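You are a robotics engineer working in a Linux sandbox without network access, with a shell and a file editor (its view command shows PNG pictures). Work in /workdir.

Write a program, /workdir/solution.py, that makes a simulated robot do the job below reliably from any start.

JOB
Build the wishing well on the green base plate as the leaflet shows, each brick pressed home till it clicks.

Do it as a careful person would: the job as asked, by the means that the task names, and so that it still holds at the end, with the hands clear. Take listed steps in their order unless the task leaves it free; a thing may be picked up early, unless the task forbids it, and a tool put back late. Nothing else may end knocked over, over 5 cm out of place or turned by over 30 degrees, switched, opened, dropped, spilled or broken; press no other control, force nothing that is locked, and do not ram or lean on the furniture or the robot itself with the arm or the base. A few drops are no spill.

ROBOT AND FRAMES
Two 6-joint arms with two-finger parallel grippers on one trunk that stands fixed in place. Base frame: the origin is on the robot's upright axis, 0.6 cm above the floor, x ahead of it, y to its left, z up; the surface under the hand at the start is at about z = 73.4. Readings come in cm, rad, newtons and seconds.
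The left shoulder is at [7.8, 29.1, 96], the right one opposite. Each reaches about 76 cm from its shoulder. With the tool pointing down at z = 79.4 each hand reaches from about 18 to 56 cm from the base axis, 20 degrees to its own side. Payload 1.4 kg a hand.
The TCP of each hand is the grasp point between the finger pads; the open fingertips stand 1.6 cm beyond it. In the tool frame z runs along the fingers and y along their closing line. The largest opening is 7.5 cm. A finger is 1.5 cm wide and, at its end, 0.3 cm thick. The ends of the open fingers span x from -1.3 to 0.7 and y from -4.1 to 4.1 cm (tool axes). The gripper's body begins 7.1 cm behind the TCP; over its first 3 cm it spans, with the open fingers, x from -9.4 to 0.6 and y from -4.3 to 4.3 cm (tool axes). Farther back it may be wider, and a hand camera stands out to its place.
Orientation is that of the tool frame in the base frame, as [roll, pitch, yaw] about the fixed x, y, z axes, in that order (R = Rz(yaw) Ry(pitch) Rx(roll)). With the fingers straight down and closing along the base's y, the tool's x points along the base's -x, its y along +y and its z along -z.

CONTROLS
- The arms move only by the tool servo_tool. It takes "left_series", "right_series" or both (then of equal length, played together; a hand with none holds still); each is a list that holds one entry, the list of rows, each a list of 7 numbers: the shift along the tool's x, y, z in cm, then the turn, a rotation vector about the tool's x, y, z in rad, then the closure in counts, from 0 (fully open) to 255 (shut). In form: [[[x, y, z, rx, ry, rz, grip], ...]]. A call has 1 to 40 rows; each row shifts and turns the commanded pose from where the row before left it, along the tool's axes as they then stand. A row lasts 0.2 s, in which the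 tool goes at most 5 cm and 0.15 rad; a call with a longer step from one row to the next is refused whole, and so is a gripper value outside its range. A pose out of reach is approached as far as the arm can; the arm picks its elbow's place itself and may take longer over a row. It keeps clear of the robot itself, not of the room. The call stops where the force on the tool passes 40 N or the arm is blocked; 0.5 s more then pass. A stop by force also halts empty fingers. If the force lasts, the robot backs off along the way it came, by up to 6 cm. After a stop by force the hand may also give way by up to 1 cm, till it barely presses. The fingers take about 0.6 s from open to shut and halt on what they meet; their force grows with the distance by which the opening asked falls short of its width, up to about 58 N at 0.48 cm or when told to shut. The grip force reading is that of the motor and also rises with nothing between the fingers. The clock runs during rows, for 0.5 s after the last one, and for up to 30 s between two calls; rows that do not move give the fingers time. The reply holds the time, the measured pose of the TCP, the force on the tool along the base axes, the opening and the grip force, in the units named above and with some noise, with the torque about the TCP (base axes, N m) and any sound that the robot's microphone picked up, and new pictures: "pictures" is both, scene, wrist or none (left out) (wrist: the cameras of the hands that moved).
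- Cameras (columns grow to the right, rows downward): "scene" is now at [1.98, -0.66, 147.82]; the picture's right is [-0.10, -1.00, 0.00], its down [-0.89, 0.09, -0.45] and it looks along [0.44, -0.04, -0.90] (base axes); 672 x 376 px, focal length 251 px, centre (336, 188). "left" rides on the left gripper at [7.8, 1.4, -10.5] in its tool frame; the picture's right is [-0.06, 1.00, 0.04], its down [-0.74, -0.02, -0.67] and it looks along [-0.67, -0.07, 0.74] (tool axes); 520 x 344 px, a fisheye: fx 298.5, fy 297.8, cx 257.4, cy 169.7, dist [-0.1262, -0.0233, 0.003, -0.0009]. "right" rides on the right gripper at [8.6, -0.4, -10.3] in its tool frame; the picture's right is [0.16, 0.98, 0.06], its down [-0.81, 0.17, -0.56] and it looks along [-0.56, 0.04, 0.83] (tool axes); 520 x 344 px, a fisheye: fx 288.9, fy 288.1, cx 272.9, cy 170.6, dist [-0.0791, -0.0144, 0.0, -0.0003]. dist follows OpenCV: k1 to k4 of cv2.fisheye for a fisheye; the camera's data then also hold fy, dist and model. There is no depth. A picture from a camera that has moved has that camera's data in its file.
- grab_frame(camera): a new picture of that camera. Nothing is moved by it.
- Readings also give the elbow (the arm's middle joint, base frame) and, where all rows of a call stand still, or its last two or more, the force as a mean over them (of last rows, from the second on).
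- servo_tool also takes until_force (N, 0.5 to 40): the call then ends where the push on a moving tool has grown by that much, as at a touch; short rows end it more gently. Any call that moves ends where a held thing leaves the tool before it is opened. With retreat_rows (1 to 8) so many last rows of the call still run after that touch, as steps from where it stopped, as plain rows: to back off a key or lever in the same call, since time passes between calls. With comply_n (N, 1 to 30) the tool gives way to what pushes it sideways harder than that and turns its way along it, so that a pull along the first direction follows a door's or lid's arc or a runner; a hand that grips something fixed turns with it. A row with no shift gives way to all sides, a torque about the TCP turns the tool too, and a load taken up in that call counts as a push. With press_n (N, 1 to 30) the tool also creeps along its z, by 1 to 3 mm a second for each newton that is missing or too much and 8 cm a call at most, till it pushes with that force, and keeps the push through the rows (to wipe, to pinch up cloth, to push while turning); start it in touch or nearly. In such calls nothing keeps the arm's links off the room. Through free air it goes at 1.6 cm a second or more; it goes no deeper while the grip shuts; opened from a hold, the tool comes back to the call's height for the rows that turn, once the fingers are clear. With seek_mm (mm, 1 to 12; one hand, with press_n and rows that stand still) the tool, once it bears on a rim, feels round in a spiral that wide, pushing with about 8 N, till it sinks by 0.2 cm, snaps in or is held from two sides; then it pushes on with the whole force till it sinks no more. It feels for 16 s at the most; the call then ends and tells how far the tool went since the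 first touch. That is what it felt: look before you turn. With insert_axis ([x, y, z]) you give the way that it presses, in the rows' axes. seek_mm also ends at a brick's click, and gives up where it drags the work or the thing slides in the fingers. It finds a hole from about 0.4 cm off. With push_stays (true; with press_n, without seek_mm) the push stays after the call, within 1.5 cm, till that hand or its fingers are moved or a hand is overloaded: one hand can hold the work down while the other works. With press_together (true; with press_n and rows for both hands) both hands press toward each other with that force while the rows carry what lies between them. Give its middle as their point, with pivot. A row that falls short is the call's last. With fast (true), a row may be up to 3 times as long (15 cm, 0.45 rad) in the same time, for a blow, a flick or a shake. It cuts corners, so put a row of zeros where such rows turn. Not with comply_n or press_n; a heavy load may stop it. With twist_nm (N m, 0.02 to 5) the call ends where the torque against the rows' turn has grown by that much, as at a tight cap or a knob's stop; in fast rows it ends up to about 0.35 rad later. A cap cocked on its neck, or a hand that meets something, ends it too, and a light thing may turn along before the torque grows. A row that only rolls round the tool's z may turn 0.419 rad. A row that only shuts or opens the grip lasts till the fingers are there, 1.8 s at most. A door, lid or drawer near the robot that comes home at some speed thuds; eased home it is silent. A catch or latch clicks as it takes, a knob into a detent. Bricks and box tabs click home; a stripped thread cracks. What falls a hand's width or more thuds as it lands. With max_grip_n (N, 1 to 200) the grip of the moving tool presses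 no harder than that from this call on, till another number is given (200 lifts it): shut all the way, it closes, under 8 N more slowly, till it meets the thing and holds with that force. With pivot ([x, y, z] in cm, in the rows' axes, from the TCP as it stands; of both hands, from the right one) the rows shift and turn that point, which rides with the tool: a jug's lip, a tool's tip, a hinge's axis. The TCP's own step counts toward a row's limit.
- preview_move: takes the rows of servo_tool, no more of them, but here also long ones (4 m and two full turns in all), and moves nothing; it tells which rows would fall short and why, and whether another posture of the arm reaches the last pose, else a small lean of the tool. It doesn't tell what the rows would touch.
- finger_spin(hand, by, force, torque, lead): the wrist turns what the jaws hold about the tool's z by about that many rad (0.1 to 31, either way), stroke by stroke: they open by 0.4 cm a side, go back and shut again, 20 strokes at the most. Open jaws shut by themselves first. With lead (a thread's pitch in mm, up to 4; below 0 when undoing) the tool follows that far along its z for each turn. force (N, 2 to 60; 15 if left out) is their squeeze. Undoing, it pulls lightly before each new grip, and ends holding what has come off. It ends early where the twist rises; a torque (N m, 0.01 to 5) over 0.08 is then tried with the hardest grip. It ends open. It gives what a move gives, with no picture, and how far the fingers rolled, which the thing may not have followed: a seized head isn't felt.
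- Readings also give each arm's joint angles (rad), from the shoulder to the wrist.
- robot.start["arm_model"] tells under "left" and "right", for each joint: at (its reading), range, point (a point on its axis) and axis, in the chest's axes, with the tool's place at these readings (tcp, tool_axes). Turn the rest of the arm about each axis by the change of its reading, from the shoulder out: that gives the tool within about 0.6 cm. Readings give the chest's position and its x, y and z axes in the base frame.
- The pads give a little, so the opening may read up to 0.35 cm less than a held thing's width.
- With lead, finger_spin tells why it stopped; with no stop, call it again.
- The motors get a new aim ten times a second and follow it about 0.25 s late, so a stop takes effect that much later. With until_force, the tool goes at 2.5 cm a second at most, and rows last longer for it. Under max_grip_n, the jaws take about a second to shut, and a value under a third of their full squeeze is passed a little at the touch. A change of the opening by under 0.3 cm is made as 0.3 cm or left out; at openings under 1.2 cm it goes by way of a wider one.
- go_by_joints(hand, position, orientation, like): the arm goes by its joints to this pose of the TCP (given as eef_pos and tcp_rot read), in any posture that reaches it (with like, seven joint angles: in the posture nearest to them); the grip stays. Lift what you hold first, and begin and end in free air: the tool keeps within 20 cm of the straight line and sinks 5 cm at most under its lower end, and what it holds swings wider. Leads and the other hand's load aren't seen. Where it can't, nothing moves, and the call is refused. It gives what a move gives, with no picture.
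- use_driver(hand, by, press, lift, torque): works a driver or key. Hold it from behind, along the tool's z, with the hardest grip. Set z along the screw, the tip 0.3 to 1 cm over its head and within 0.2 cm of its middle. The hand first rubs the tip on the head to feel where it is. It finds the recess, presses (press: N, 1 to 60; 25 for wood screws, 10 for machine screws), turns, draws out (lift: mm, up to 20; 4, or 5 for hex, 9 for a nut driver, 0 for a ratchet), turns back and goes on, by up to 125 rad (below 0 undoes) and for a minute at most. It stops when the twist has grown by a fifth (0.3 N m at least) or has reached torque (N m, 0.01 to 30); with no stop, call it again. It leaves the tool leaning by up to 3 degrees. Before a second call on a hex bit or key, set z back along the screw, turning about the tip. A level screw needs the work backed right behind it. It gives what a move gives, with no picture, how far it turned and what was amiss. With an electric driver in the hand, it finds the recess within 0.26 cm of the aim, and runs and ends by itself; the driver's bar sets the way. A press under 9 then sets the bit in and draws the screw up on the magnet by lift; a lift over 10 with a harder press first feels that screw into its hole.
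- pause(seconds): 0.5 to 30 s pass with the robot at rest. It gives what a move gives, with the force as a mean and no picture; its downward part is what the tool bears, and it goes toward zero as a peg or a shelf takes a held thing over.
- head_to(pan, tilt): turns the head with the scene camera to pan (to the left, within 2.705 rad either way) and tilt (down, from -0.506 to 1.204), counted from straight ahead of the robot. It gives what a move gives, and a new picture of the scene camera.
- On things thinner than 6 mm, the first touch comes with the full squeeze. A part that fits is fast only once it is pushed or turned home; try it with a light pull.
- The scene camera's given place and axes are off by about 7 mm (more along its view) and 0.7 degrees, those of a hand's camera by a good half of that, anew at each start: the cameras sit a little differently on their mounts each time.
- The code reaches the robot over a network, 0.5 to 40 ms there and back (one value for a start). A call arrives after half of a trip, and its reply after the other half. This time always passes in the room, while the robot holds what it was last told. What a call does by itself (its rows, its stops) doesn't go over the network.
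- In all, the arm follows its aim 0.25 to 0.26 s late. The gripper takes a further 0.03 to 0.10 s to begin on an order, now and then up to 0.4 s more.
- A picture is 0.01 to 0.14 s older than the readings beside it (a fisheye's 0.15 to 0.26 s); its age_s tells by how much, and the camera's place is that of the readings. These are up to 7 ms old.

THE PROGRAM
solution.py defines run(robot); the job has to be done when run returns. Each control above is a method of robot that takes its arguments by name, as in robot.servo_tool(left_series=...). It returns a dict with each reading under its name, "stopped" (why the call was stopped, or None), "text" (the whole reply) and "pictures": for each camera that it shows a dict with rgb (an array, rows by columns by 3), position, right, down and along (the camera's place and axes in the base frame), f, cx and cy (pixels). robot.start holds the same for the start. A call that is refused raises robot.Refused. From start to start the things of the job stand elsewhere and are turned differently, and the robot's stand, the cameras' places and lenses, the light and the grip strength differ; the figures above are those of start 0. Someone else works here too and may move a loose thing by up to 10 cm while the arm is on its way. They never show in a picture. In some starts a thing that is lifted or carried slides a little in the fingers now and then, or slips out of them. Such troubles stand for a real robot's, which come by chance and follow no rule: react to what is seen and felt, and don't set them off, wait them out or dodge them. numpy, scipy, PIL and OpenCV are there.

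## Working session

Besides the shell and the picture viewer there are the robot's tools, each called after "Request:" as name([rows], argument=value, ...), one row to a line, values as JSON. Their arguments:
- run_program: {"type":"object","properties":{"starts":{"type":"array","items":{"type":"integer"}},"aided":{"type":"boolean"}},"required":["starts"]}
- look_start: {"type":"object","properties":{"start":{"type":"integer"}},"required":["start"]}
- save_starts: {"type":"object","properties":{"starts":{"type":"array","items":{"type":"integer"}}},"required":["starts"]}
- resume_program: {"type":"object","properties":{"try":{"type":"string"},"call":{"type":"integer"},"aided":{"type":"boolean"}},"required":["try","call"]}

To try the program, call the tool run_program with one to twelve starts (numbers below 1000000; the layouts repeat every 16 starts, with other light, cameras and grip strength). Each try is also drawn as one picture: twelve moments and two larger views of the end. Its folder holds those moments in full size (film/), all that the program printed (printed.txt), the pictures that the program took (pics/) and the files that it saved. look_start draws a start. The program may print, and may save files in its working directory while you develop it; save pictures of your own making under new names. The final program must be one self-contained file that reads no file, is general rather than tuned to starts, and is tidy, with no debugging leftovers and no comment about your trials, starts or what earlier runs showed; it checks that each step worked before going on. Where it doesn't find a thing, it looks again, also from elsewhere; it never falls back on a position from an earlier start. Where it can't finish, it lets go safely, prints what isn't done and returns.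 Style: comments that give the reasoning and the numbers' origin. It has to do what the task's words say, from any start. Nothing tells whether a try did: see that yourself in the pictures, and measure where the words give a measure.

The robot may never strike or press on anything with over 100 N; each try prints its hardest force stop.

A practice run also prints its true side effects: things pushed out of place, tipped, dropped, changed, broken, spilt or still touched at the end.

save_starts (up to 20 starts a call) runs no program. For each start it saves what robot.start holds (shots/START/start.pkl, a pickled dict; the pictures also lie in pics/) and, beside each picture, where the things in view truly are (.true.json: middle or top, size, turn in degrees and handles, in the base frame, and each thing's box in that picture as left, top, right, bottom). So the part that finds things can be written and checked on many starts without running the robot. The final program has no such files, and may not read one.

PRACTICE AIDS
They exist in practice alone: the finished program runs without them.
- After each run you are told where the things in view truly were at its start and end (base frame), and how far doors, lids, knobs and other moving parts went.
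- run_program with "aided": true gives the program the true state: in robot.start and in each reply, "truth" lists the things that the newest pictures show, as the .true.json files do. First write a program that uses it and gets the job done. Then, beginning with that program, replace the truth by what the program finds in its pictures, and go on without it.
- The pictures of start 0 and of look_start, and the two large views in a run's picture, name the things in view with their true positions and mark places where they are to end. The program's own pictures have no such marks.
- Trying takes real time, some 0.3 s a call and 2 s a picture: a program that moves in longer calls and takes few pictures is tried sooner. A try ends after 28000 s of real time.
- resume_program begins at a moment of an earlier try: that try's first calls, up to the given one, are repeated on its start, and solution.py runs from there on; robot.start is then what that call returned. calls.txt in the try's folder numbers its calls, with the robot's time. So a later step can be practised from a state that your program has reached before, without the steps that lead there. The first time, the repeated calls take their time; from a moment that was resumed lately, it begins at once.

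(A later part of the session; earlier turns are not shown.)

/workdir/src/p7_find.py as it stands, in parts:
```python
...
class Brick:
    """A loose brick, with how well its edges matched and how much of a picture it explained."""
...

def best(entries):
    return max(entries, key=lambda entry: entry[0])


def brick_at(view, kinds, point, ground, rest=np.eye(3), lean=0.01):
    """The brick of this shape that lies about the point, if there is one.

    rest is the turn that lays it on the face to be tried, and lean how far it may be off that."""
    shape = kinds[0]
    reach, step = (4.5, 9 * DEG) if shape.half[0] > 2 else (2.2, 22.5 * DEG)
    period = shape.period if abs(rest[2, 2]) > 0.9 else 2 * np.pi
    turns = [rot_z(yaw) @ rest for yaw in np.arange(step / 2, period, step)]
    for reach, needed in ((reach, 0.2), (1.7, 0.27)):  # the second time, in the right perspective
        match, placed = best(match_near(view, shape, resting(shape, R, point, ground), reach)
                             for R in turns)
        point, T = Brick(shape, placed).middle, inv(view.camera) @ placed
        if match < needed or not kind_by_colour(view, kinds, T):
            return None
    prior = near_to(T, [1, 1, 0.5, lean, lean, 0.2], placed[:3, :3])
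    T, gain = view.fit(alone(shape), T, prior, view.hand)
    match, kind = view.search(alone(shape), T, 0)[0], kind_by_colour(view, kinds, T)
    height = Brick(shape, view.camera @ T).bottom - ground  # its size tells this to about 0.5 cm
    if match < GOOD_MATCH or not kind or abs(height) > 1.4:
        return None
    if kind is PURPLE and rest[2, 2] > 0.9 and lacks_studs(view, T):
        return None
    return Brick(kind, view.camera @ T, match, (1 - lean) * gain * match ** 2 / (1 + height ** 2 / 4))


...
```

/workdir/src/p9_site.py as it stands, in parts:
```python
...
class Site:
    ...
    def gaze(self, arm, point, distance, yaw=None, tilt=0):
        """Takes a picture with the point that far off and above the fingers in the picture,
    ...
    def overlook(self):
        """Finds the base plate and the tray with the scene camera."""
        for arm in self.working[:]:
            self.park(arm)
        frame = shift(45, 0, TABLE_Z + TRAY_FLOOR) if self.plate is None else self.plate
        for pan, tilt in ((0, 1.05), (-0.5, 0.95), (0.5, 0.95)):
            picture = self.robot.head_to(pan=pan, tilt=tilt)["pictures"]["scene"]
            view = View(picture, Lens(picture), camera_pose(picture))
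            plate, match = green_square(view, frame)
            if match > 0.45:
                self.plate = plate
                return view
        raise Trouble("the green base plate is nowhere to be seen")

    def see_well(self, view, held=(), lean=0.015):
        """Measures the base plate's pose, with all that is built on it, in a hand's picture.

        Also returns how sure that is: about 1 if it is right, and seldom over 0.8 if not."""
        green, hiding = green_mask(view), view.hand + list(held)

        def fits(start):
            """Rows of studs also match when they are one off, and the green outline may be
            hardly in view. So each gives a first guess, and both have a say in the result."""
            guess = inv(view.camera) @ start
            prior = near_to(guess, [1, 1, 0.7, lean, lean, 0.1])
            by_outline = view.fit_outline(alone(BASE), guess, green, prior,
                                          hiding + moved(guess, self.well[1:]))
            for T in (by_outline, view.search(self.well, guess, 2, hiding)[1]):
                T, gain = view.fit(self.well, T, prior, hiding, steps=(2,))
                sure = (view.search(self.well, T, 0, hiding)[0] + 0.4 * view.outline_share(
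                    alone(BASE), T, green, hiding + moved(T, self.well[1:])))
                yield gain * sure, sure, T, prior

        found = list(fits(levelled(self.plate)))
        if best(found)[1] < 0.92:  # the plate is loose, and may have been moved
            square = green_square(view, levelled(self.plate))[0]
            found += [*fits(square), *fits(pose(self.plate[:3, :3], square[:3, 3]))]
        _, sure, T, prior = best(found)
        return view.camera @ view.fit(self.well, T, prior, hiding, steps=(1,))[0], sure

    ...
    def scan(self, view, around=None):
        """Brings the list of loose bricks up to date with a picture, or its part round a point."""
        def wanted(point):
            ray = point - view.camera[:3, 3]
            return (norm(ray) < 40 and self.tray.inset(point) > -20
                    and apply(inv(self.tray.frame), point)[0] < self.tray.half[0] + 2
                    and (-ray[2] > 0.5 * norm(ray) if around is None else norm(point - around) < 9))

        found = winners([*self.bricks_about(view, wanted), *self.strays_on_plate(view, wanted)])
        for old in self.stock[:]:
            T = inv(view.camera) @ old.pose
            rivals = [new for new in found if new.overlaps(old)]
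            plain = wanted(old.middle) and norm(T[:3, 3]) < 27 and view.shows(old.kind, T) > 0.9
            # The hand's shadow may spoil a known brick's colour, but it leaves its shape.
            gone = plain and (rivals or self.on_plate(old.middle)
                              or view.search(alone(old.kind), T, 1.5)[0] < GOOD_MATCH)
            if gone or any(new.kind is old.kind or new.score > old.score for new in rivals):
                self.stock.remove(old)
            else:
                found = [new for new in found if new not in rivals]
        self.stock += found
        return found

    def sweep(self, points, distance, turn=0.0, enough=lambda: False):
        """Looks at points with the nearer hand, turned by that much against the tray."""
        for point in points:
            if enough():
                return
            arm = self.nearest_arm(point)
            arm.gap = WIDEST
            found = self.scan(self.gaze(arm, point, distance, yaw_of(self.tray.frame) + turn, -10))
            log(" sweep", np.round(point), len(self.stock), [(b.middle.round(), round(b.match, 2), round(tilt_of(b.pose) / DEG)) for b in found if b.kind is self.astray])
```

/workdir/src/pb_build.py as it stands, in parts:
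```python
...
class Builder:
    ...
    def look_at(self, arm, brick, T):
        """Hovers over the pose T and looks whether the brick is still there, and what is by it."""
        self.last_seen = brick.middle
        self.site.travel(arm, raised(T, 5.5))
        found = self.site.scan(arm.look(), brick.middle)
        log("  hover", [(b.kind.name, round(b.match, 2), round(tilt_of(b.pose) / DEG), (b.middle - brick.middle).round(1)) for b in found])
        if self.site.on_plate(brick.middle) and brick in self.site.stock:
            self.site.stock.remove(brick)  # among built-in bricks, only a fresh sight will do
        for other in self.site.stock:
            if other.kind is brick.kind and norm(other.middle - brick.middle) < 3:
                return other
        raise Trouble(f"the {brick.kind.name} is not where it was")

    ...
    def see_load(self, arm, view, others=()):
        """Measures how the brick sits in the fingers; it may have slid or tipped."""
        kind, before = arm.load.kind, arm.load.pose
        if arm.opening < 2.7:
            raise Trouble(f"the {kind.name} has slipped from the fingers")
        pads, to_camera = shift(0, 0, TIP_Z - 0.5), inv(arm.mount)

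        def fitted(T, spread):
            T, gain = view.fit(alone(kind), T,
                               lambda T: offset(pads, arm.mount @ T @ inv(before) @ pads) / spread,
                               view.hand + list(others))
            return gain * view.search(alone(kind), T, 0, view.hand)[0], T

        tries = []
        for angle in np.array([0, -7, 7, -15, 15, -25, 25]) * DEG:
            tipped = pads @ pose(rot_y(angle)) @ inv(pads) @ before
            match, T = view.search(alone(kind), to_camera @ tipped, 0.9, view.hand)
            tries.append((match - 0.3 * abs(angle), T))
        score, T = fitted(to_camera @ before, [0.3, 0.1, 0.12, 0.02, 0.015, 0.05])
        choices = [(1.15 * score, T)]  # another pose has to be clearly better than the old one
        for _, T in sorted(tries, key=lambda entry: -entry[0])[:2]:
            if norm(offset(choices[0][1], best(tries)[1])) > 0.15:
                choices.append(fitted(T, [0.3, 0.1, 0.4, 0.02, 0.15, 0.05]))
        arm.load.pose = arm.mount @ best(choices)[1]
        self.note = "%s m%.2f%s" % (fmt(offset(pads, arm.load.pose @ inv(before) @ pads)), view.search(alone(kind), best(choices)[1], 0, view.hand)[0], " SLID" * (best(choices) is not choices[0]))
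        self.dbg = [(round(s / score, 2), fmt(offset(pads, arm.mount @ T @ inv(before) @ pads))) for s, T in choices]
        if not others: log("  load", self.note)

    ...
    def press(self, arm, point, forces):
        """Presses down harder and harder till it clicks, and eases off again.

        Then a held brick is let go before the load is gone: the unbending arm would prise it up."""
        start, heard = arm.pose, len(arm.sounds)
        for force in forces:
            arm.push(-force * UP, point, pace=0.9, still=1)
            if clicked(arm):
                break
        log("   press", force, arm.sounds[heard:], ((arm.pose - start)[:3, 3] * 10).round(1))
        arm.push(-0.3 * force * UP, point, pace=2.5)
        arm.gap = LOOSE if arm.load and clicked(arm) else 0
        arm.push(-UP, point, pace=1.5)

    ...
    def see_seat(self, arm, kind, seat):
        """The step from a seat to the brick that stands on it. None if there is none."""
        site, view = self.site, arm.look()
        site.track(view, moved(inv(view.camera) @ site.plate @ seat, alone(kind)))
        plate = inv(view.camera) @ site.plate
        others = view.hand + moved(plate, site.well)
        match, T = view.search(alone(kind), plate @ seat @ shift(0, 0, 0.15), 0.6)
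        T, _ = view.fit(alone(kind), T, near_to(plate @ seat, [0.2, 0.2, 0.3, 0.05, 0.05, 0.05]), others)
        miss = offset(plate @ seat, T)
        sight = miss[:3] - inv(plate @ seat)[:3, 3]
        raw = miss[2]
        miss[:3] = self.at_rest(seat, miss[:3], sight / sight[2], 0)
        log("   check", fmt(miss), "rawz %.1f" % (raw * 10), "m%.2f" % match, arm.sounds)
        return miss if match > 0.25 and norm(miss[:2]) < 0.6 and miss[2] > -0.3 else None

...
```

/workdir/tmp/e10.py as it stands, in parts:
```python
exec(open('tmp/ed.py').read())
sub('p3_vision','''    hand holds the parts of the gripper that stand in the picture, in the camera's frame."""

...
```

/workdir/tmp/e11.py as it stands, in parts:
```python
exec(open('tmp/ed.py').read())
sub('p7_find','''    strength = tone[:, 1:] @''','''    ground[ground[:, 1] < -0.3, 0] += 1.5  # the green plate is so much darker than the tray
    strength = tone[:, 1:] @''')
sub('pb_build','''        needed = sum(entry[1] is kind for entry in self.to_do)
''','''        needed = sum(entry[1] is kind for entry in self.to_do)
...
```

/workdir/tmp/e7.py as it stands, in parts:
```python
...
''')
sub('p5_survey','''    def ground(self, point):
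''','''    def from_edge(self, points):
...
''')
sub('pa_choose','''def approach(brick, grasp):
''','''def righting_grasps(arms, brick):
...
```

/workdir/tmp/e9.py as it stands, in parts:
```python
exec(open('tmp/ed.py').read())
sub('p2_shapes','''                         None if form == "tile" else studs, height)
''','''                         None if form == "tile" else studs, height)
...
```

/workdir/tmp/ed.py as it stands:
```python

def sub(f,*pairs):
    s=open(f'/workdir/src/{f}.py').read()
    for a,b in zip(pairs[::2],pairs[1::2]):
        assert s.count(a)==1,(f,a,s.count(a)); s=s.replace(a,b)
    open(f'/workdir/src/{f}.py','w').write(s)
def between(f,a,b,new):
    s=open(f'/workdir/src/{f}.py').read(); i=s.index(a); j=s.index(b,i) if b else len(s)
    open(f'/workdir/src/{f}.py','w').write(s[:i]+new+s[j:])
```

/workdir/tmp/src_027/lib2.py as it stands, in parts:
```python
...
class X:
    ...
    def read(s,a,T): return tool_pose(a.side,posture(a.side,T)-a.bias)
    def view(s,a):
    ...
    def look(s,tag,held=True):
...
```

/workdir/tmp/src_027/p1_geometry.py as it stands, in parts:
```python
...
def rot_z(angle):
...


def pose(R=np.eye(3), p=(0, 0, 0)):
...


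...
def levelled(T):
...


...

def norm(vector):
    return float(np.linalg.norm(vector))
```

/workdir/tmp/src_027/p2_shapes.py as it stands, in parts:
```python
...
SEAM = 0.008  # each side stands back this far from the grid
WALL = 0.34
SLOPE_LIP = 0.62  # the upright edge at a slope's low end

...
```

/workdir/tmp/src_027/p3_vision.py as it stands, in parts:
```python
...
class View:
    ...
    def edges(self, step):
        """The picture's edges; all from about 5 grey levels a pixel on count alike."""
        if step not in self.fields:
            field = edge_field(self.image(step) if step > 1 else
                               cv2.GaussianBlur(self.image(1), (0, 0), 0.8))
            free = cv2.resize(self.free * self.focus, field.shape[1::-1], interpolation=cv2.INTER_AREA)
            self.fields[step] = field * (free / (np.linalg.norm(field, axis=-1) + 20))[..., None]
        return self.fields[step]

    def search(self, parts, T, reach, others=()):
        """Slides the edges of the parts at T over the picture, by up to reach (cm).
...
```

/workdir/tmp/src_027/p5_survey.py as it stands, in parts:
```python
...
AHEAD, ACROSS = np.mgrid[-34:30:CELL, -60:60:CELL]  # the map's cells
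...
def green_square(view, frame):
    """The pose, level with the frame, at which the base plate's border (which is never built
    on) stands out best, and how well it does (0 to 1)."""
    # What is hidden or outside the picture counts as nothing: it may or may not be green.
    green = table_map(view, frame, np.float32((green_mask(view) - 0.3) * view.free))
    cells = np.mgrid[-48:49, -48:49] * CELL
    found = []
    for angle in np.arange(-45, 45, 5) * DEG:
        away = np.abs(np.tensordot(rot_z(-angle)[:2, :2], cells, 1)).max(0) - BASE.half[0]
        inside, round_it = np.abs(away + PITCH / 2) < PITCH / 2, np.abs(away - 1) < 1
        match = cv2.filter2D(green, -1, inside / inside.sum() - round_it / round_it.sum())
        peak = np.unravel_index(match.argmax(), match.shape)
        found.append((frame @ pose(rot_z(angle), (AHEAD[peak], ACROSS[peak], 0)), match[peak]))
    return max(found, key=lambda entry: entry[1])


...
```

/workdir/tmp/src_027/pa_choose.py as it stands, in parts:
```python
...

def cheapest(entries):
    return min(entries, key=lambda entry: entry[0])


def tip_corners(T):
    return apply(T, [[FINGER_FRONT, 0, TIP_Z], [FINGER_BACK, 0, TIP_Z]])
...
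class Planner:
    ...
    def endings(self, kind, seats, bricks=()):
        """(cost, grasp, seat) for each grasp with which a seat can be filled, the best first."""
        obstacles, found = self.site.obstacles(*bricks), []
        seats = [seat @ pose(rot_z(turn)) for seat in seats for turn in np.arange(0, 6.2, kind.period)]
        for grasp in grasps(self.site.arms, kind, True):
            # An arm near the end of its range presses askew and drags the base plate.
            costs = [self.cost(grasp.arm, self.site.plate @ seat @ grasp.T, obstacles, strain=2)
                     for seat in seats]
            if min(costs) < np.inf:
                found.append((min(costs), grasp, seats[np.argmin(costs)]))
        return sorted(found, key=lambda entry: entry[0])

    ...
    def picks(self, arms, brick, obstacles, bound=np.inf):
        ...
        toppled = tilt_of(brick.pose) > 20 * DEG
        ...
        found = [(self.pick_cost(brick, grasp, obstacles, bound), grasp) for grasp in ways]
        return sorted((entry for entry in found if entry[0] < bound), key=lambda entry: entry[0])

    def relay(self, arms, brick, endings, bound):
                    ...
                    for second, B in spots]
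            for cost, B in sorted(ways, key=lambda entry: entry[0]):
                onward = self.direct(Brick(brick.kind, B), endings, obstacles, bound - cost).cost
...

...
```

```bash
cd /workdir && python - <<'E'
exec(open('tmp/ed.py').read())
s=open('src/p1_geometry.py').read()
doc='''"""Builds the wishing well on the green base plate, in the leaflet's order.

The studs allow a miss of half a millimetre, and the arms' readings are off by ten times that.
So the arms first calibrate themselves on the base plate, and each brick is then placed by
pictures that show it and the well together, and at last by feel. For each brick:

1. find it in the hands' pictures, and plan a grasp that suits both it and its seat (it is set
   down on the way, or raked nearer, where no single grasp does);
2. take it, and measure how it sits in the fingers;
3. lower it on to the studs, and slide it till they catch it;
4. press till it clicks, let go, and check in a picture that it is home.

A step that fails raises Trouble; the hands are then emptied and the brick is looked for anew.
"""

'''
if not s.startswith('"""'): open('src/p1_geometry.py','w').write(doc+s)
sub('p1_geometry','''def norm(vector):
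    return float(np.linalg.norm(vector))
''','''def norm(vector):
    return float(np.linalg.norm(vector))


def ranked(entries):
    """Tuples in the order of their first members."""
    return sorted(entries, key=lambda entry: entry[0])


def cheapest(entries):
    return min(entries, key=lambda entry: entry[0])


def best(entries):
    return max(entries, key=lambda entry: entry[0])
''')
sub('p7_find','''def best(entries):
    return max(entries, key=lambda entry: entry[0])


''','','''    return Brick(kind, view.camera @ T, match, (1 - lean) * gain * match ** 2 / (1 + height ** 2 / 4))
''','''    score = (1 - lean) * gain * match ** 2 / (1 + height ** 2 / 4)
    return Brick(kind, view.camera @ T, match, score)
''')
sub('p5_survey','''found.append((frame @ pose(rot_z(angle), (AHEAD[peak], ACROSS[peak], 0)), match[peak]))
    return max(found, key=lambda entry: entry[1])''','''found.append((match[peak], frame @ pose(rot_z(angle), (AHEAD[peak], ACROSS[peak], 0))))
    return best(found)''','''    """The pose, level with the frame, at which the base plate's border (which is never built
    on) stands out best, and how well it does (0 to 1)."""''','''    """How well (0 to 1) the base plate's border, which is never built on, stands out, and the
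    pose, level with the frame, at which it does so best."""''')
sub('p2_shapes','WALL = 0.34\n',"WALL = 0.34  # a side's thickness: what is left between a stud and the grid\n")
sub('p3_vision','''            free = cv2.resize(self.free * self.focus, field.shape[1::-1], interpolation=cv2.INTER_AREA)
''','''            free = cv2.resize(self.free * self.focus, field.shape[1::-1],
                              interpolation=cv2.INTER_AREA)
''')
sub('pa_choose','''def cheapest(entries):
    return min(entries, key=lambda entry: entry[0])


''','','sorted(found, key=lambda entry: entry[0])','ranked(found)',
'sorted((entry for entry in found if entry[0] < bound), key=lambda entry: entry[0])','ranked(entry for entry in found if entry[0] < bound)',
'sorted(ways, key=lambda entry: entry[0])','ranked(ways)')
sub('p9_site','plate, match = green_square','match, plate = green_square','levelled(self.plate))[0]','levelled(self.plate))[1]',
'''        self.stock += found
        return found
''','''        self.stock += found
        self.dbg = found
''','            found = self.scan(self.gaze(','            self.scan(self.gaze(','for b in found if b.kind is self.astray','for b in self.dbg if b.kind is self.astray')
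sub('pb_build','sorted(tries, key=lambda entry: -entry[0])[:2]','ranked(tries)[-2:]',
'        found = self.site.scan(arm.look(), brick.middle)','        self.site.scan(arm.look(), brick.middle)','.round(1)) for b in found])','.round(1)) for b in self.site.dbg])',
'        raw = miss[2]\n','        self.dbg = miss[2]\n','(raw * 10)','(self.dbg * 10)',
'        start, heard = arm.pose, len(arm.sounds)\n','        self.dbg = start, heard = arm.pose, len(arm.sounds)\n')
E
cat > mkfinal.py <<'E'
import glob,re,ast
s=''.join(open(f).read() for f in sorted(glob.glob('/workdir/src/p[1-9a-z]_*.py')))
s=''.join(l for l in s.splitlines(True) if not re.search(r'(?<![\w.])log\(|self\.note|self\.dbg',l)).rstrip()+'\n'
ast.parse(s); open('/workdir/final.py','w').write(s)
for i,l in enumerate(s.split('\n'),1):
    if len(l)>100: print(i,l)
print(len(s.split('\n')),'lines')
E
python mkfinal.py; python -m pyflakes final.py; python -m pycodestyle --version; python -c "import pylint"
```

```text
1275         count = int(max(norm((goal - start)[:2, 3]) / 2.2, np.abs(np.diff(ends, axis=0)).max() / 0.1))
1438         return [brick for brick in found if brick.match > 0.55 or self.tray.from_edge(brick.middle) > -1]
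1590         seats = [seat @ pose(rot_z(turn)) for seat in seats for turn in np.arange(0, 6.2, kind.period)]
1613         for x, y in product(np.arange(3.5 - hx - tray.strip, hx - 3, 2), np.arange(4 - hy, hy - 3, 3)):
1616             if norm(spot - arm_base(arm.side)) > 65 or obstacles.gap(pose(p=spot), np.zeros((1, 4))) < 3:
1679                 if crowd > 1 or self.site.tray.inset(top + way) < min(self.site.tray.inset(top), -5):
1681                 picks = self.picks((arm,), Brick(brick.kind, shift(*way) @ brick.pose), obstacles, 8)
1737         """The loose bricks of a kind. If one is lacking it looks again, each time from elsewhere."""
1943             faults.append(min((max(-spot[:2] @ way, 0) for way, height in beside if height == level),
1960             arm.push(sideways * way - BEARING_DOWN * UP, (start @ arm.load.pose)[:3, 3], q, pace=0.3)
2042         T, _ = view.fit(alone(kind), T, near_to(plate @ seat, [0.2, 0.2, 0.3, 0.05, 0.05, 0.05]), others)
2082             if norm(miss[:2]) < 0.2 and miss[2] < 0.2 and (heard or self.presses > 11 and not askew):
2089             if norm(miss[:2]) > 0.15 or miss[2] > 0.5 or count >= rounds / 2 and (askew or miss[2] > 0.25):
2148                 ways = self.planner.set_downs(arm.load.kind, arm, inv(arm.load.pose), site.obstacles())
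2202 lines
python3.13: No module named pyflakes
python3.13: No module named pycodestyle
Traceback (most recent call last):
  File "<string>", line 1, in <module>
    import pylint
ModuleNotFoundError: No module named 'pylint'
```

```bash
cd /workdir && python mkfinal.py && wc -l final.py src/*.py && cat mkfinal.py mk.sh
```

```text
1275         count = int(max(norm((goal - start)[:2, 3]) / 2.2, np.abs(np.diff(ends, axis=0)).max() / 0.1))
1438         return [brick for brick in found if brick.match > 0.55 or self.tray.from_edge(brick.middle) > -1]
1590         seats = [seat @ pose(rot_z(turn)) for seat in seats for turn in np.arange(0, 6.2, kind.period)]
1613         for x, y in product(np.arange(3.5 - hx - tray.strip, hx - 3, 2), np.arange(4 - hy, hy - 3, 3)):
1616             if norm(spot - arm_base(arm.side)) > 65 or obstacles.gap(pose(p=spot), np.zeros((1, 4))) < 3:
1679                 if crowd > 1 or self.site.tray.inset(top + way) < min(self.site.tray.inset(top), -5):
1681                 picks = self.picks((arm,), Brick(brick.kind, shift(*way) @ brick.pose), obstacles, 8)
1737         """The loose bricks of a kind. If one is lacking it looks again, each time from elsewhere."""
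1943             faults.append(min((max(-spot[:2] @ way, 0) for way, height in beside if height == level),
1960             arm.push(sideways * way - BEARING_DOWN * UP, (start @ arm.load.pose)[:3, 3], q, pace=0.3)
2042         T, _ = view.fit(alone(kind), T, near_to(plate @ seat, [0.2, 0.2, 0.3, 0.05, 0.05, 0.05]), others)
2082             if norm(miss[:2]) < 0.2 and miss[2] < 0.2 and (heard or self.presses > 11 and not askew):
2089             if norm(miss[:2]) > 0.15 or miss[2] > 0.5 or count >= rounds / 2 and (askew or miss[2] > 0.25):
2148                 ways = self.planner.set_downs(arm.load.kind, arm, inv(arm.load.pose), site.obstacles())
2202 lines
  2201 final.py
    93 src/dev.py
    17 src/hook_drill.py
    20 src/hook_drop.py
    70 src/lib0.py
    40 src/lib1.py
    91 src/lib2.py
   122 src/p1_geometry.py
   186 src/p2_shapes.py
   367 src/p3_vision.py
    59 src/p4_kinematics.py
    92 src/p5_survey.py
   169 src/p6_arm.py
   178 src/p7_find.py
    64 src/p8_plan.py
   261 src/p9_site.py
   217 src/pa_choose.py
   517 src/pb_build.py
    64 src/rec.py
  4828 total
import glob,re,ast
s=''.join(open(f).read() for f in sorted(glob.glob('/workdir/src/p[1-9a-z]_*.py')))
s=''.join(l for l in s.splitlines(True) if not re.search(r'(?<![\w.])log\(|self\.note|self\.dbg',l)).rstrip()+'\n'
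ast.parse(s); open('/workdir/final.py','w').write(s)
for i,l in enumerate(s.split('\n'),1):
    if len(l)>100: print(i,l)
print(len(s.split('\n')),'lines')
cd /workdir; cat src/p[1-9a-z]_*.py src/rec.py > solution.py; python -c "
import ast;ast.parse(open('solution.py').read())"; python -m pyflakes solution.py 2>/dev/null | head
```

```bash
cd /workdir && sed -n 1,480p final.py
```

```text
"""Builds the wishing well on the green base plate, in the leaflet's order.

The studs allow a miss of half a millimetre, and the arms' readings are off by ten times that.
So the arms first calibrate themselves on the base plate, and each brick is then placed by
pictures that show it and the well together, and at last by feel. For each brick:

1. find it in the hands' pictures, and plan a grasp that suits both it and its seat (it is set
   down on the way, or raked nearer, where no single grasp does);
2. take it, and measure how it sits in the fingers;
3. lower it on to the studs, and slide it till they catch it;
4. press till it clicks, let go, and check in a picture that it is home.

A step that fails raises Trouble; the hands are then emptied and the brick is looked for anew.
"""

import re
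from collections import namedtuple
from contextlib import suppress
from functools import cache, cached_property
from itertools import product

import cv2
import numpy as np
from scipy import ndimage
from scipy.optimize import least_squares
from scipy.spatial.transform import Rotation

# --------------------------------------------------------------------------------------
# Poses (4 x 4 matrices; cm and rad)
# --------------------------------------------------------------------------------------

DEG = np.pi / 180
UP = np.array([0.0, 0.0, 1.0])
DOWN = np.diag([-1.0, 1.0, -1.0])  # the tool's axes with the fingers straight down


def rot(vector):
    return cv2.Rodrigues(np.asarray(vector, float))[0]


def rotvec(R):
    return Rotation.from_matrix(R).as_rotvec()


def rot_x(angle):
    return rot([angle, 0, 0])


def rot_y(angle):
    return rot([0, angle, 0])


def rot_z(angle):
    return rot([0, 0, angle])


def pose(R=np.eye(3), p=(0, 0, 0)):
    T = np.eye(4)
    T[:3, :3], T[:3, 3] = R, p
    return T


def shift(x, y, z):
    return pose(p=(x, y, z))


def raised(T, height):
    return shift(0, 0, height) @ T


def inv(T):
    return pose(T[:3, :3].T, -T[:3, :3].T @ T[:3, 3])


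def apply(T, points):
    return np.asarray(points, float) @ T[:3, :3].T + T[:3, 3]


def nudge(step):
    """The pose made of a shift (first three numbers) and a rotation vector."""
    return pose(rot(step[3:]), step[:3])


def offset(A, B):
    """The step from A to B in A's axes, so that A @ nudge(step) is B."""
    D = inv(A) @ B
    return np.r_[D[:3, 3], rotvec(D[:3, :3])]


def yaw_of(T):
    return np.arctan2(T[1, 0] - T[0, 1], T[0, 0] + T[1, 1])


def levelled(T):
    return pose(rot_z(yaw_of(T)), T[:3, 3])


def tilt_of(T):
    return np.arccos(np.clip(T[2, 2], -1, 1))


def wrap(angle, period=2 * np.pi):
    return (angle + period / 2) % period - period / 2


def norm(vector):
    return float(np.linalg.norm(vector))


def ranked(entries):
    """Tuples in the order of their first members."""
    return sorted(entries, key=lambda entry: entry[0])


def cheapest(entries):
    return min(entries, key=lambda entry: entry[0])


def best(entries):
    return max(entries, key=lambda entry: entry[0])


# --------------------------------------------------------------------------------------
# The bricks and the model of the leaflet
# --------------------------------------------------------------------------------------

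# The set is of the common double size: studs 1.6 cm apart, a brick three plates high.
PITCH, PLATE_H, BRICK_H = 1.6, 0.64, 1.92
STUD_R, BORE_R, STUD_H = 0.46, 0.28, 0.42
SEAM = 0.008  # each side stands back this far from the grid
WALL = 0.34  # a side's thickness: what is left between a stud and the grid
SLOPE_LIP = 0.62  # the upright edge at a slope's low end


class Solid:
    """A convex body, given by planes n.x <= d, or an upright cylinder, with studs on top.

    A brick's frame lies in the middle of its underside, with z up and x along its length;
    a slope falls toward +x."""

    def __init__(self, planes, corners, radius=None, studs=None, height=0.0):
        self.planes = np.array(planes, np.float32)
        self.corners = np.array(corners, float)
        self.radius, self.studs, self.height = radius, studs, height

    def cast(self, eye, rays):
        """For rays (3 x n) from the eye: distance, face number and two shading values."""
        eye = eye.astype(np.float32)
        along = self.planes[:, :3] @ rays + np.float32(1e-9)
        reach = (self.planes[:, 3] - self.planes[:, :3] @ eye)[:, None] / along
        enter = np.where(along < 0, reach, -np.inf)
        face, near = enter.argmax(0), enter.max(0)
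        far = np.where(along > 0, reach, np.inf).min(0)
        shade = np.full((2, len(near)), np.nan, np.float32)  # NaN marks a flat face
        if self.radius:
            first, last = cross_circle(eye[:2, None], rays[:2], self.radius)
            side = first > near
            near, far = np.maximum(near, first), np.minimum(far, last)
            face[side] = 2
            shade[:, side] = (eye[:2, None] + near[side] * rays[:2, side]) / self.radius
        near[(near > far) | (near <= 0)] = np.inf
        if self.studs:
            self.cast_studs(eye, rays, near, face, shade)
        return near, face, shade

    def cast_studs(self, eye, rays, near, face, shade):
        """Adds the hollow studs: faces 8 (wall), 9 (rim), 10 (bore) and 11 (bore's floor)."""
        (x0, nx), (y0, ny) = self.studs
        fall = rays[2] - np.float32(1e-7)
        top, foot = (self.height + STUD_H - eye[2]) / fall, (self.height - eye[2]) / fall
        if nx * ny <= 4 and eye[2] < 0.4 * norm(eye):  # seen from the side: try each stud
            centres = [np.float32([[x0 + i * PITCH], [y0 + j * PITCH]])
                       for i in range(nx) for j in range(ny)]
        else:  # seen from above, a ray can only meet the stud that it passes nearest to
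            first = np.float32([[x0], [y0]])
            cell = np.rint((eye[:2, None] + (top + foot) / 2 * rays[:2] - first) / PITCH)
            centres = [first + PITCH * np.clip(cell, 0, np.float32([[nx - 1], [ny - 1]]))]
        for centre in centres:
            start = np.broadcast_to(eye[:2, None] - centre, rays[:2].shape)
            enter, leave = cross_circle(start, rays[:2], STUD_R)
            at = np.maximum(enter, np.minimum(top, foot))
            hit = np.flatnonzero((at < np.minimum(leave, np.maximum(top, foot))) & (at < near))
            spot = start[:, hit] + at[hit] * rays[:2, hit]
            radius = np.hypot(*spot) + 1e-6
            wall = enter[hit] > top[hit]
            bore = ~wall & (radius < BORE_R)
            back = cross_circle(start[:, hit], rays[:2, hit], BORE_R)[1]
            floor = bore & (back > foot[hit])
            # The rim is rounded off to both sides, so its shading turns with the radius.
            lean = np.where(wall, 1, (2 * radius - STUD_R - BORE_R) / (STUD_R - BORE_R))
            inside = (start[:, hit] + np.minimum(back, foot[hit]) * rays[:2, hit]) / BORE_R
            near[hit] = at[hit]
            face[hit] = 9 - wall + bore + floor.astype(int)
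            shade[:, hit] = np.where(bore, inside, spot / radius * lean)


def cross_circle(start, rays, radius):
    """Where rays in the plane enter and leave a circle about the origin."""
    a = rays[0] ** 2 + rays[1] ** 2 + np.float32(1e-9)
    middle = -(start[0] * rays[0] + start[1] * rays[1]) / a
    room = radius ** 2 - (start[0] * rays[1] - start[1] * rays[0]) ** 2 / a
    half = np.where(room > 0, np.sqrt(np.abs(room) / a), np.float32(-1e6))
    return middle - half, middle + half


def box_planes(x0, x1, y0, y1, z0, z1):
    return [(0, 0, 1, z1), (0, 0, -1, -z0), (1, 0, 0, x1), (-1, 0, 0, -x0),
            (0, 1, 0, y1), (0, -1, 0, -y0)]


def box_corners(x0, x1, y0, y1, z0, z1):
    return [(x, y, z) for x in (x0, x1) for y in (y0, y1) for z in (z0, z1)]


class Kind(Solid):
    """A kind of brick. It looks the same again after a turn by its period."""

    def __init__(self, name, colour, nx, ny, height, form="box"):
        self.name, self.colour, self.form = name, colour, form
        self.half = hx, hy = nx * PITCH / 2 - SEAM, ny * PITCH / 2 - SEAM
        self.period = 2 * np.pi if form == "slope" else np.pi / 2 if nx == ny else np.pi
        self.top = height + (0 if form == "tile" else STUD_H)
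        planes = box_planes(-hx, hx, -hy, hy, 0, height)
        studs = [((1 - nx) * PITCH / 2, nx), ((1 - ny) * PITCH / 2, ny)]
        if form == "slope":
            planes.append(((height - SLOPE_LIP) / hx, 0, 1, height))
            studs[0] = (-PITCH / 2, 1)
        rim = product((-hx, STUD_R - PITCH / 2, hx), (-hy, hy))
        if form == "round":
            rim = [hx * rot_z(turn * np.pi / 8)[0, :2] for turn in range(16)]
        self.hull = np.array([(x, y, z) for x, y in rim  # the points on which it can rest
                              for z in (0, SLOPE_LIP if form == "slope" and x > 0 else self.top)])
        super().__init__(planes[:2] if form == "round" else planes,
                         box_corners(-hx, hx, -hy, hy, 0, self.top),
                         hx if form == "round" else None,
                         None if form == "tile" else studs, height)

    def cast(self, eye, rays):
        """Adds the underside's hollow (face 7), in which a square brick has a row of tubes."""
        near, face, shade = super().cast(eye, rays)
        if eye[2] < 0:
            under, (hx, hy) = np.flatnonzero((face == 1) & (near < np.inf)), self.half
            x, y = np.abs(eye[:2, None] + near[under] * rays[:2, under])
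            hollow = np.hypot(x, y) < hx - WALL
            if not self.radius:
                tube = np.abs(np.hypot(wrap(x, PITCH), y) - 0.55) < 0.12
                hollow = (x < hx - WALL) & (y < hy - WALL) & ~(tube & (x < hx - PITCH / 2))
            face[under[hollow]] = 7
        return near, face, shade


BASE = Kind("green base plate", "green", 8, 8, PLATE_H)
TILE = Kind("blue tile", "blue", 2, 2, PLATE_H, "tile")
LONG = Kind("grey 2x6 brick", "grey", 6, 2, BRICK_H)
GREY = Kind("grey 2x2 brick", "grey", 2, 2, BRICK_H)
WHITE = Kind("white round brick", "white", 2, 2, BRICK_H, "round")
PINK = Kind("pink round brick", "pink", 2, 2, BRICK_H, "round")
BEAM = Kind("brown 2x6 plate", "brown", 6, 2, PLATE_H)
PURPLE = Kind("purple 2x2 brick", "purple", 2, 2, BRICK_H)
SLOPE = Kind("purple slope", "purple", 2, 2, BRICK_H, "slope")
YELLOW = Kind("yellow round brick", "yellow", 2, 2, BRICK_H, "round")


def seat(x, y, plates, turn=0.0):
    """A brick's pose on the base plate: studs from its middle and height in plates."""
    return pose(rot_z(turn), (x * PITCH, y * PITCH, plates * PLATE_H))


# Steps 2 to 10 of the leaflet, in its order (step 1 is the base plate itself).
LEAFLET = [
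    (2, TILE, seat(0, 0, 1)),
    (3, LONG, seat(0, 2, 1)), (3, LONG, seat(0, -2, 1)),
    (4, GREY, seat(2, 0, 1)), (4, GREY, seat(-2, 0, 1)),
    (5, WHITE, seat(2, 0, 4)), (5, WHITE, seat(-2, 0, 4)),
    (6, PINK, seat(2, 0, 7)), (6, PINK, seat(-2, 0, 7)),
    (7, BEAM, seat(0, 0, 10)),
    (8, PURPLE, seat(0, 0, 11)), (8, SLOPE, seat(2, 0, 11)), (8, SLOPE, seat(-2, 0, 11, np.pi)),
    (9, SLOPE, seat(1, 0, 14)), (9, SLOPE, seat(-1, 0, 14, np.pi)),
    (10, YELLOW, seat(0, 0, 17)),
]

# A finger in the tool's frame, measured in pictures: its end, its straight edge toward the
# camera, the slanting edge at its back, and its thickness, which grows in two stretches
# (thickness carried on to the end, growth for each cm).
TIP_Z, FINGER_FRONT, FINGER_BACK, FINGER_SLANT = 1.6, 0.6, -0.7, 0.717
FINGER_TAPERS = ((0.258, 0.182), (-0.376, 0.416))


def finger_solid(side, thickness, growth):
    planes = [(0, 0, 1, TIP_Z), (0, 0, -1, 8), (1, 0, 0, FINGER_FRONT), (0, -side, 0, 0),
              (-1, 0, FINGER_SLANT, FINGER_SLANT * TIP_Z - FINGER_BACK),
              (0, side, growth, thickness + growth * TIP_Z)]
    root = side * (thickness + growth * (8 + TIP_Z))
    return Solid(planes, box_corners(FINGER_BACK, FINGER_FRONT, 0, side * 0.3, TIP_Z, TIP_Z)
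                 + box_corners(-8, FINGER_FRONT, 0, root, -8, -8))


FINGERS = [(side, finger_solid(side, *taper)) for side in (1, -1) for taper in FINGER_TAPERS]
# A box round the fingers' roots and their rails, which hide the rest of the picture.
PALM = Solid(box_planes(-9.4, 0.7, -7, 7, -8, -5.5), box_corners(-9.4, 0.7, -7, 7, -8, -5.5))


def finger_parts(opening):
    """The fingers as (solid, pose in the tool's frame, number shared by one finger)."""
    apart = opening + 0.11  # a brick's width less the opening that is read when holding it
    return [(solid, shift(0, side * apart / 2, 0), ("finger", side)) for side, solid in FINGERS]


# --------------------------------------------------------------------------------------
# Seeing: known shapes are drawn into the picture and moved till they explain it
# --------------------------------------------------------------------------------------

FACES = 12  # face numbers of one solid
PATCH, RIM = 18, 3  # the side of a patch and the margin for its blur, in pixels
BLUR = 1.1  # the lens's blur with our own smoothing, in pixels
GRAIN = 1.5  # what is left of the picture's noise, in grey levels
OPPONENT = np.float32([[0.58, 0.58, 0.58], [0.71, -0.71, 0], [0.41, 0.41, -0.82]])
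_gap = np.arange(PATCH)[:, None] + RIM - np.arange(PATCH + 2 * RIM)
SMOOTH = np.float32(np.exp(-_gap ** 2 / (2 * BLUR ** 2)))
SMOOTH /= SMOOTH.sum(1, keepdims=True)
SMOOTH_BETWEEN = (SMOOTH[:, 1:] + SMOOTH[:, :-1]) / 2  # for values between two pixels


class Lens:
    """Turns points in a camera's frame into pixels, and pixels into rays."""

    def __init__(self, picture):
        self.focal = np.array([picture["f"], picture.get("fy", picture["f"])])
        self.centre = np.array([picture["cx"], picture["cy"]])
        self.size = picture["rgb"].shape[1::-1]
        self.angles = np.linspace(0, 1.2, 600)
        if picture.get("model") == "fisheye":
            bend = sum(k * self.angles ** (2 * i + 2) for i, k in enumerate(picture["dist"]))
            radii = self.angles * (1 + bend)
        else:
            radii = np.tan(self.angles)
        self.radii = np.maximum.accumulate(radii) + 1e-6 * self.angles
        self.tables = {}

    def project(self, points):
        points = np.asarray(points, float)
        aside = np.hypot(points[..., 0], points[..., 1]) + 1e-9
        radius = np.interp(np.arctan2(aside, points[..., 2]), self.angles, self.radii)
        return self.centre + self.focal * points[..., :2] * (radius / aside)[..., None]

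    def rays(self, pixels):
        flat = (np.asarray(pixels, float) - self.centre) / self.focal
        radius = np.linalg.norm(flat, axis=-1, keepdims=True) + 1e-9
        angle = np.interp(radius, self.radii, self.angles)
        return np.concatenate([flat / radius * np.sin(angle), np.cos(angle)], -1)

    def table(self, step):
        """For a picture shrunk by step: each pixel's ray, and pixels per sideways radian."""
        if step not in self.tables:
            rows, cols = np.mgrid[:self.size[1] // step, :self.size[0] // step]
            pixels = np.stack([cols, rows], -1) * step + (step - 1) / 2
            # Rays are staggered within their pixels, so that blurred edges fall between them.
            stagger = np.stack([(rows * 2 + cols // 5) % 5, (cols * 2 + rows // 5) % 5], -1)
            rays = self.rays(pixels + (stagger - 2) / 5 * step)
            spread = np.stack([self.rays(pixels + d) - self.rays(pixels - d)
                               for d in np.eye(2) * step / 2] + [self.rays(pixels)], -1)
            gain = np.linalg.inv(spread + 1e-7 * np.eye(3))[..., :2, :]
            self.tables[step] = np.float32(rays), np.float32(np.clip(gain, -3e3, 3e3))
        return self.tables[step]


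class Drawing:
    """Solids (solid, pose in the camera's frame, name) cast into a window of the picture."""

    def __init__(self, lens, step, window, parts):
        x0, y0, x1, y1 = window
        self.rays = lens.table(step)[0][y0:y1, x0:x1]
        size = self.rays.shape[:2]
        self.depth = np.full(size, np.inf, np.float32)
        self.label = np.zeros(size, np.int32)
        self.part = np.full(size, -1, np.int32)
        self.shade = np.full(size + (2,), np.nan, np.float32)
        names = [name for _, _, name in parts]
        for index, (solid, T, name) in enumerate(parts):
            inside = np.zeros(size, np.uint8)
            hull = cv2.convexHull(np.int32(outline(lens, solid, T) / step - (x0, y0)))
            cv2.fillConvexPoly(inside, hull, 1)
            cv2.polylines(inside, [hull], True, 1, 4)
            rows, cols = np.nonzero(inside)
            if len(rows) == 0:
                continue
            rays = np.float32(T[:3, :3].T) @ self.rays[rows, cols].T
            depth, face, shade = solid.cast(inv(T)[:3, 3], rays)
            front = depth < self.depth[rows, cols]
            where = rows[front], cols[front]
            self.depth[where], self.part[where] = depth[front], index
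            self.label[where] = 1 + FACES * names.index(name) + face[front]
            self.shade[where] = shade.T[front]


def outline(lens, solid, T):
    """Pixels round a solid: its corners and, as a fisheye bends edges, points between."""
    corners = apply(T, solid.corners)
    return lens.project(((corners[:, None] + corners) / 2).reshape(-1, 3))


def moved(T, parts):
    return [(solid, T @ local, name) for solid, local, name in parts]


def alone(kind):
    return [(kind, np.eye(4), "loose")]


def edge_field(image):
    """Edges as vectors at twice their angle, which is blind to the sign of the contrast."""
    gx = cv2.Sobel(image, cv2.CV_32F, 1, 0, scale=1 / 8).reshape(*image.shape[:2], -1)
    gy = cv2.Sobel(image, cv2.CV_32F, 0, 1, scale=1 / 8).reshape(gx.shape)
    return np.stack([(gx * gx - gy * gy).sum(-1), 2 * (gx * gy).sum(-1)], -1)


def edge_distance(mask):
    """Each pixel's distance from the edge of a mask, below zero inside."""
    mask = np.uint8(mask)
    distance = (cv2.distanceTransform(1 - mask, cv2.DIST_L2, 5)
                - cv2.distanceTransform(mask, cv2.DIST_L2, 5))
    return cv2.GaussianBlur(np.clip(distance, -200, 200), (0, 0), 1)


def camera_pose(picture):
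    axes = np.array([picture[k] for k in ("right", "down", "along")], float).T
    return pose(Rotation.from_matrix(axes).as_matrix(), picture["position"])


class View:
    """One picture, with the means to find and to fit shapes in it.

    hand holds the parts of the gripper that stand in the picture, in the camera's frame.
    A search heeds only the edges that lie where focus is 1."""

    def __init__(self, picture, lens, camera, hand=(), focus=1):
        self.lens, self.rgb = lens, np.asarray(picture["rgb"])
        self.camera, self.hand, self.focus = camera, list(hand), focus
        self.images, self.fields = {}, {}

    def narrowed(self, parts=(), focus=1):
        """This view, with these parts (in the camera's frame) left out as the hand is."""
        return View({"rgb": self.rgb}, self.lens, self.camera, self.hand + list(parts), focus)

    def cover(self, parts):
        """1 for the pixels that these parts (in the camera's frame) take up."""
        drawn = Drawing(self.lens, 2, (0, 0, *np.array(self.lens.size) // 2), parts)
        return cv2.resize(np.uint8(drawn.part >= 0), self.lens.size)

    @cached_property
    def free(self):
        """1 for the pixels that show the room, 0 for the hand and a fisheye's black corners."""
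        black = cv2.morphologyEx(np.uint8(self.rgb.max(2) < 8), cv2.MORPH_OPEN, np.ones((7, 7)))
        return np.float32(cv2.dilate(black | self.cover(self.hand), np.ones((5, 5))) == 0)

    @cached_property
    def balanced(self):
        """The picture without its colour cast. The fingers are nearly grey: next to a white
        brick they have 7 % more red."""
        fingers = cv2.erode(self.cover(self.hand[:len(FINGERS)]), np.ones((13, 13)))
        cast = self.rgb[fingers > 0].mean(0) / (1.07, 1, 1)
        return self.rgb * np.float32(cast.mean() / cast)

    def shows(self, kind, T):
        """The share of a brick at T (camera's frame) that is in the picture and not hidden."""
        pixels = outline(self.lens, kind, T)
        return ndimage.map_coordinates(self.free, pixels.T[::-1], order=0).mean()

    def sample(self, image, points):
        """The values of an image of this view at points in the camera's frame."""
        pixels = self.lens.project(points)
        return ndimage.map_coordinates(image, pixels.T[::-1], order=1, mode="nearest")

    def image(self, step):
        if step not in self.images:
            image = np.float32(self.rgb) @ OPPONENT.T
            if step > 1:
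                image = cv2.resize(image, None, fx=1 / step, fy=1 / step,
                                   interpolation=cv2.INTER_AREA)
            self.images[step] = cv2.GaussianBlur(image, (0, 0), 0.5 if step == 1 else 0.95)
```

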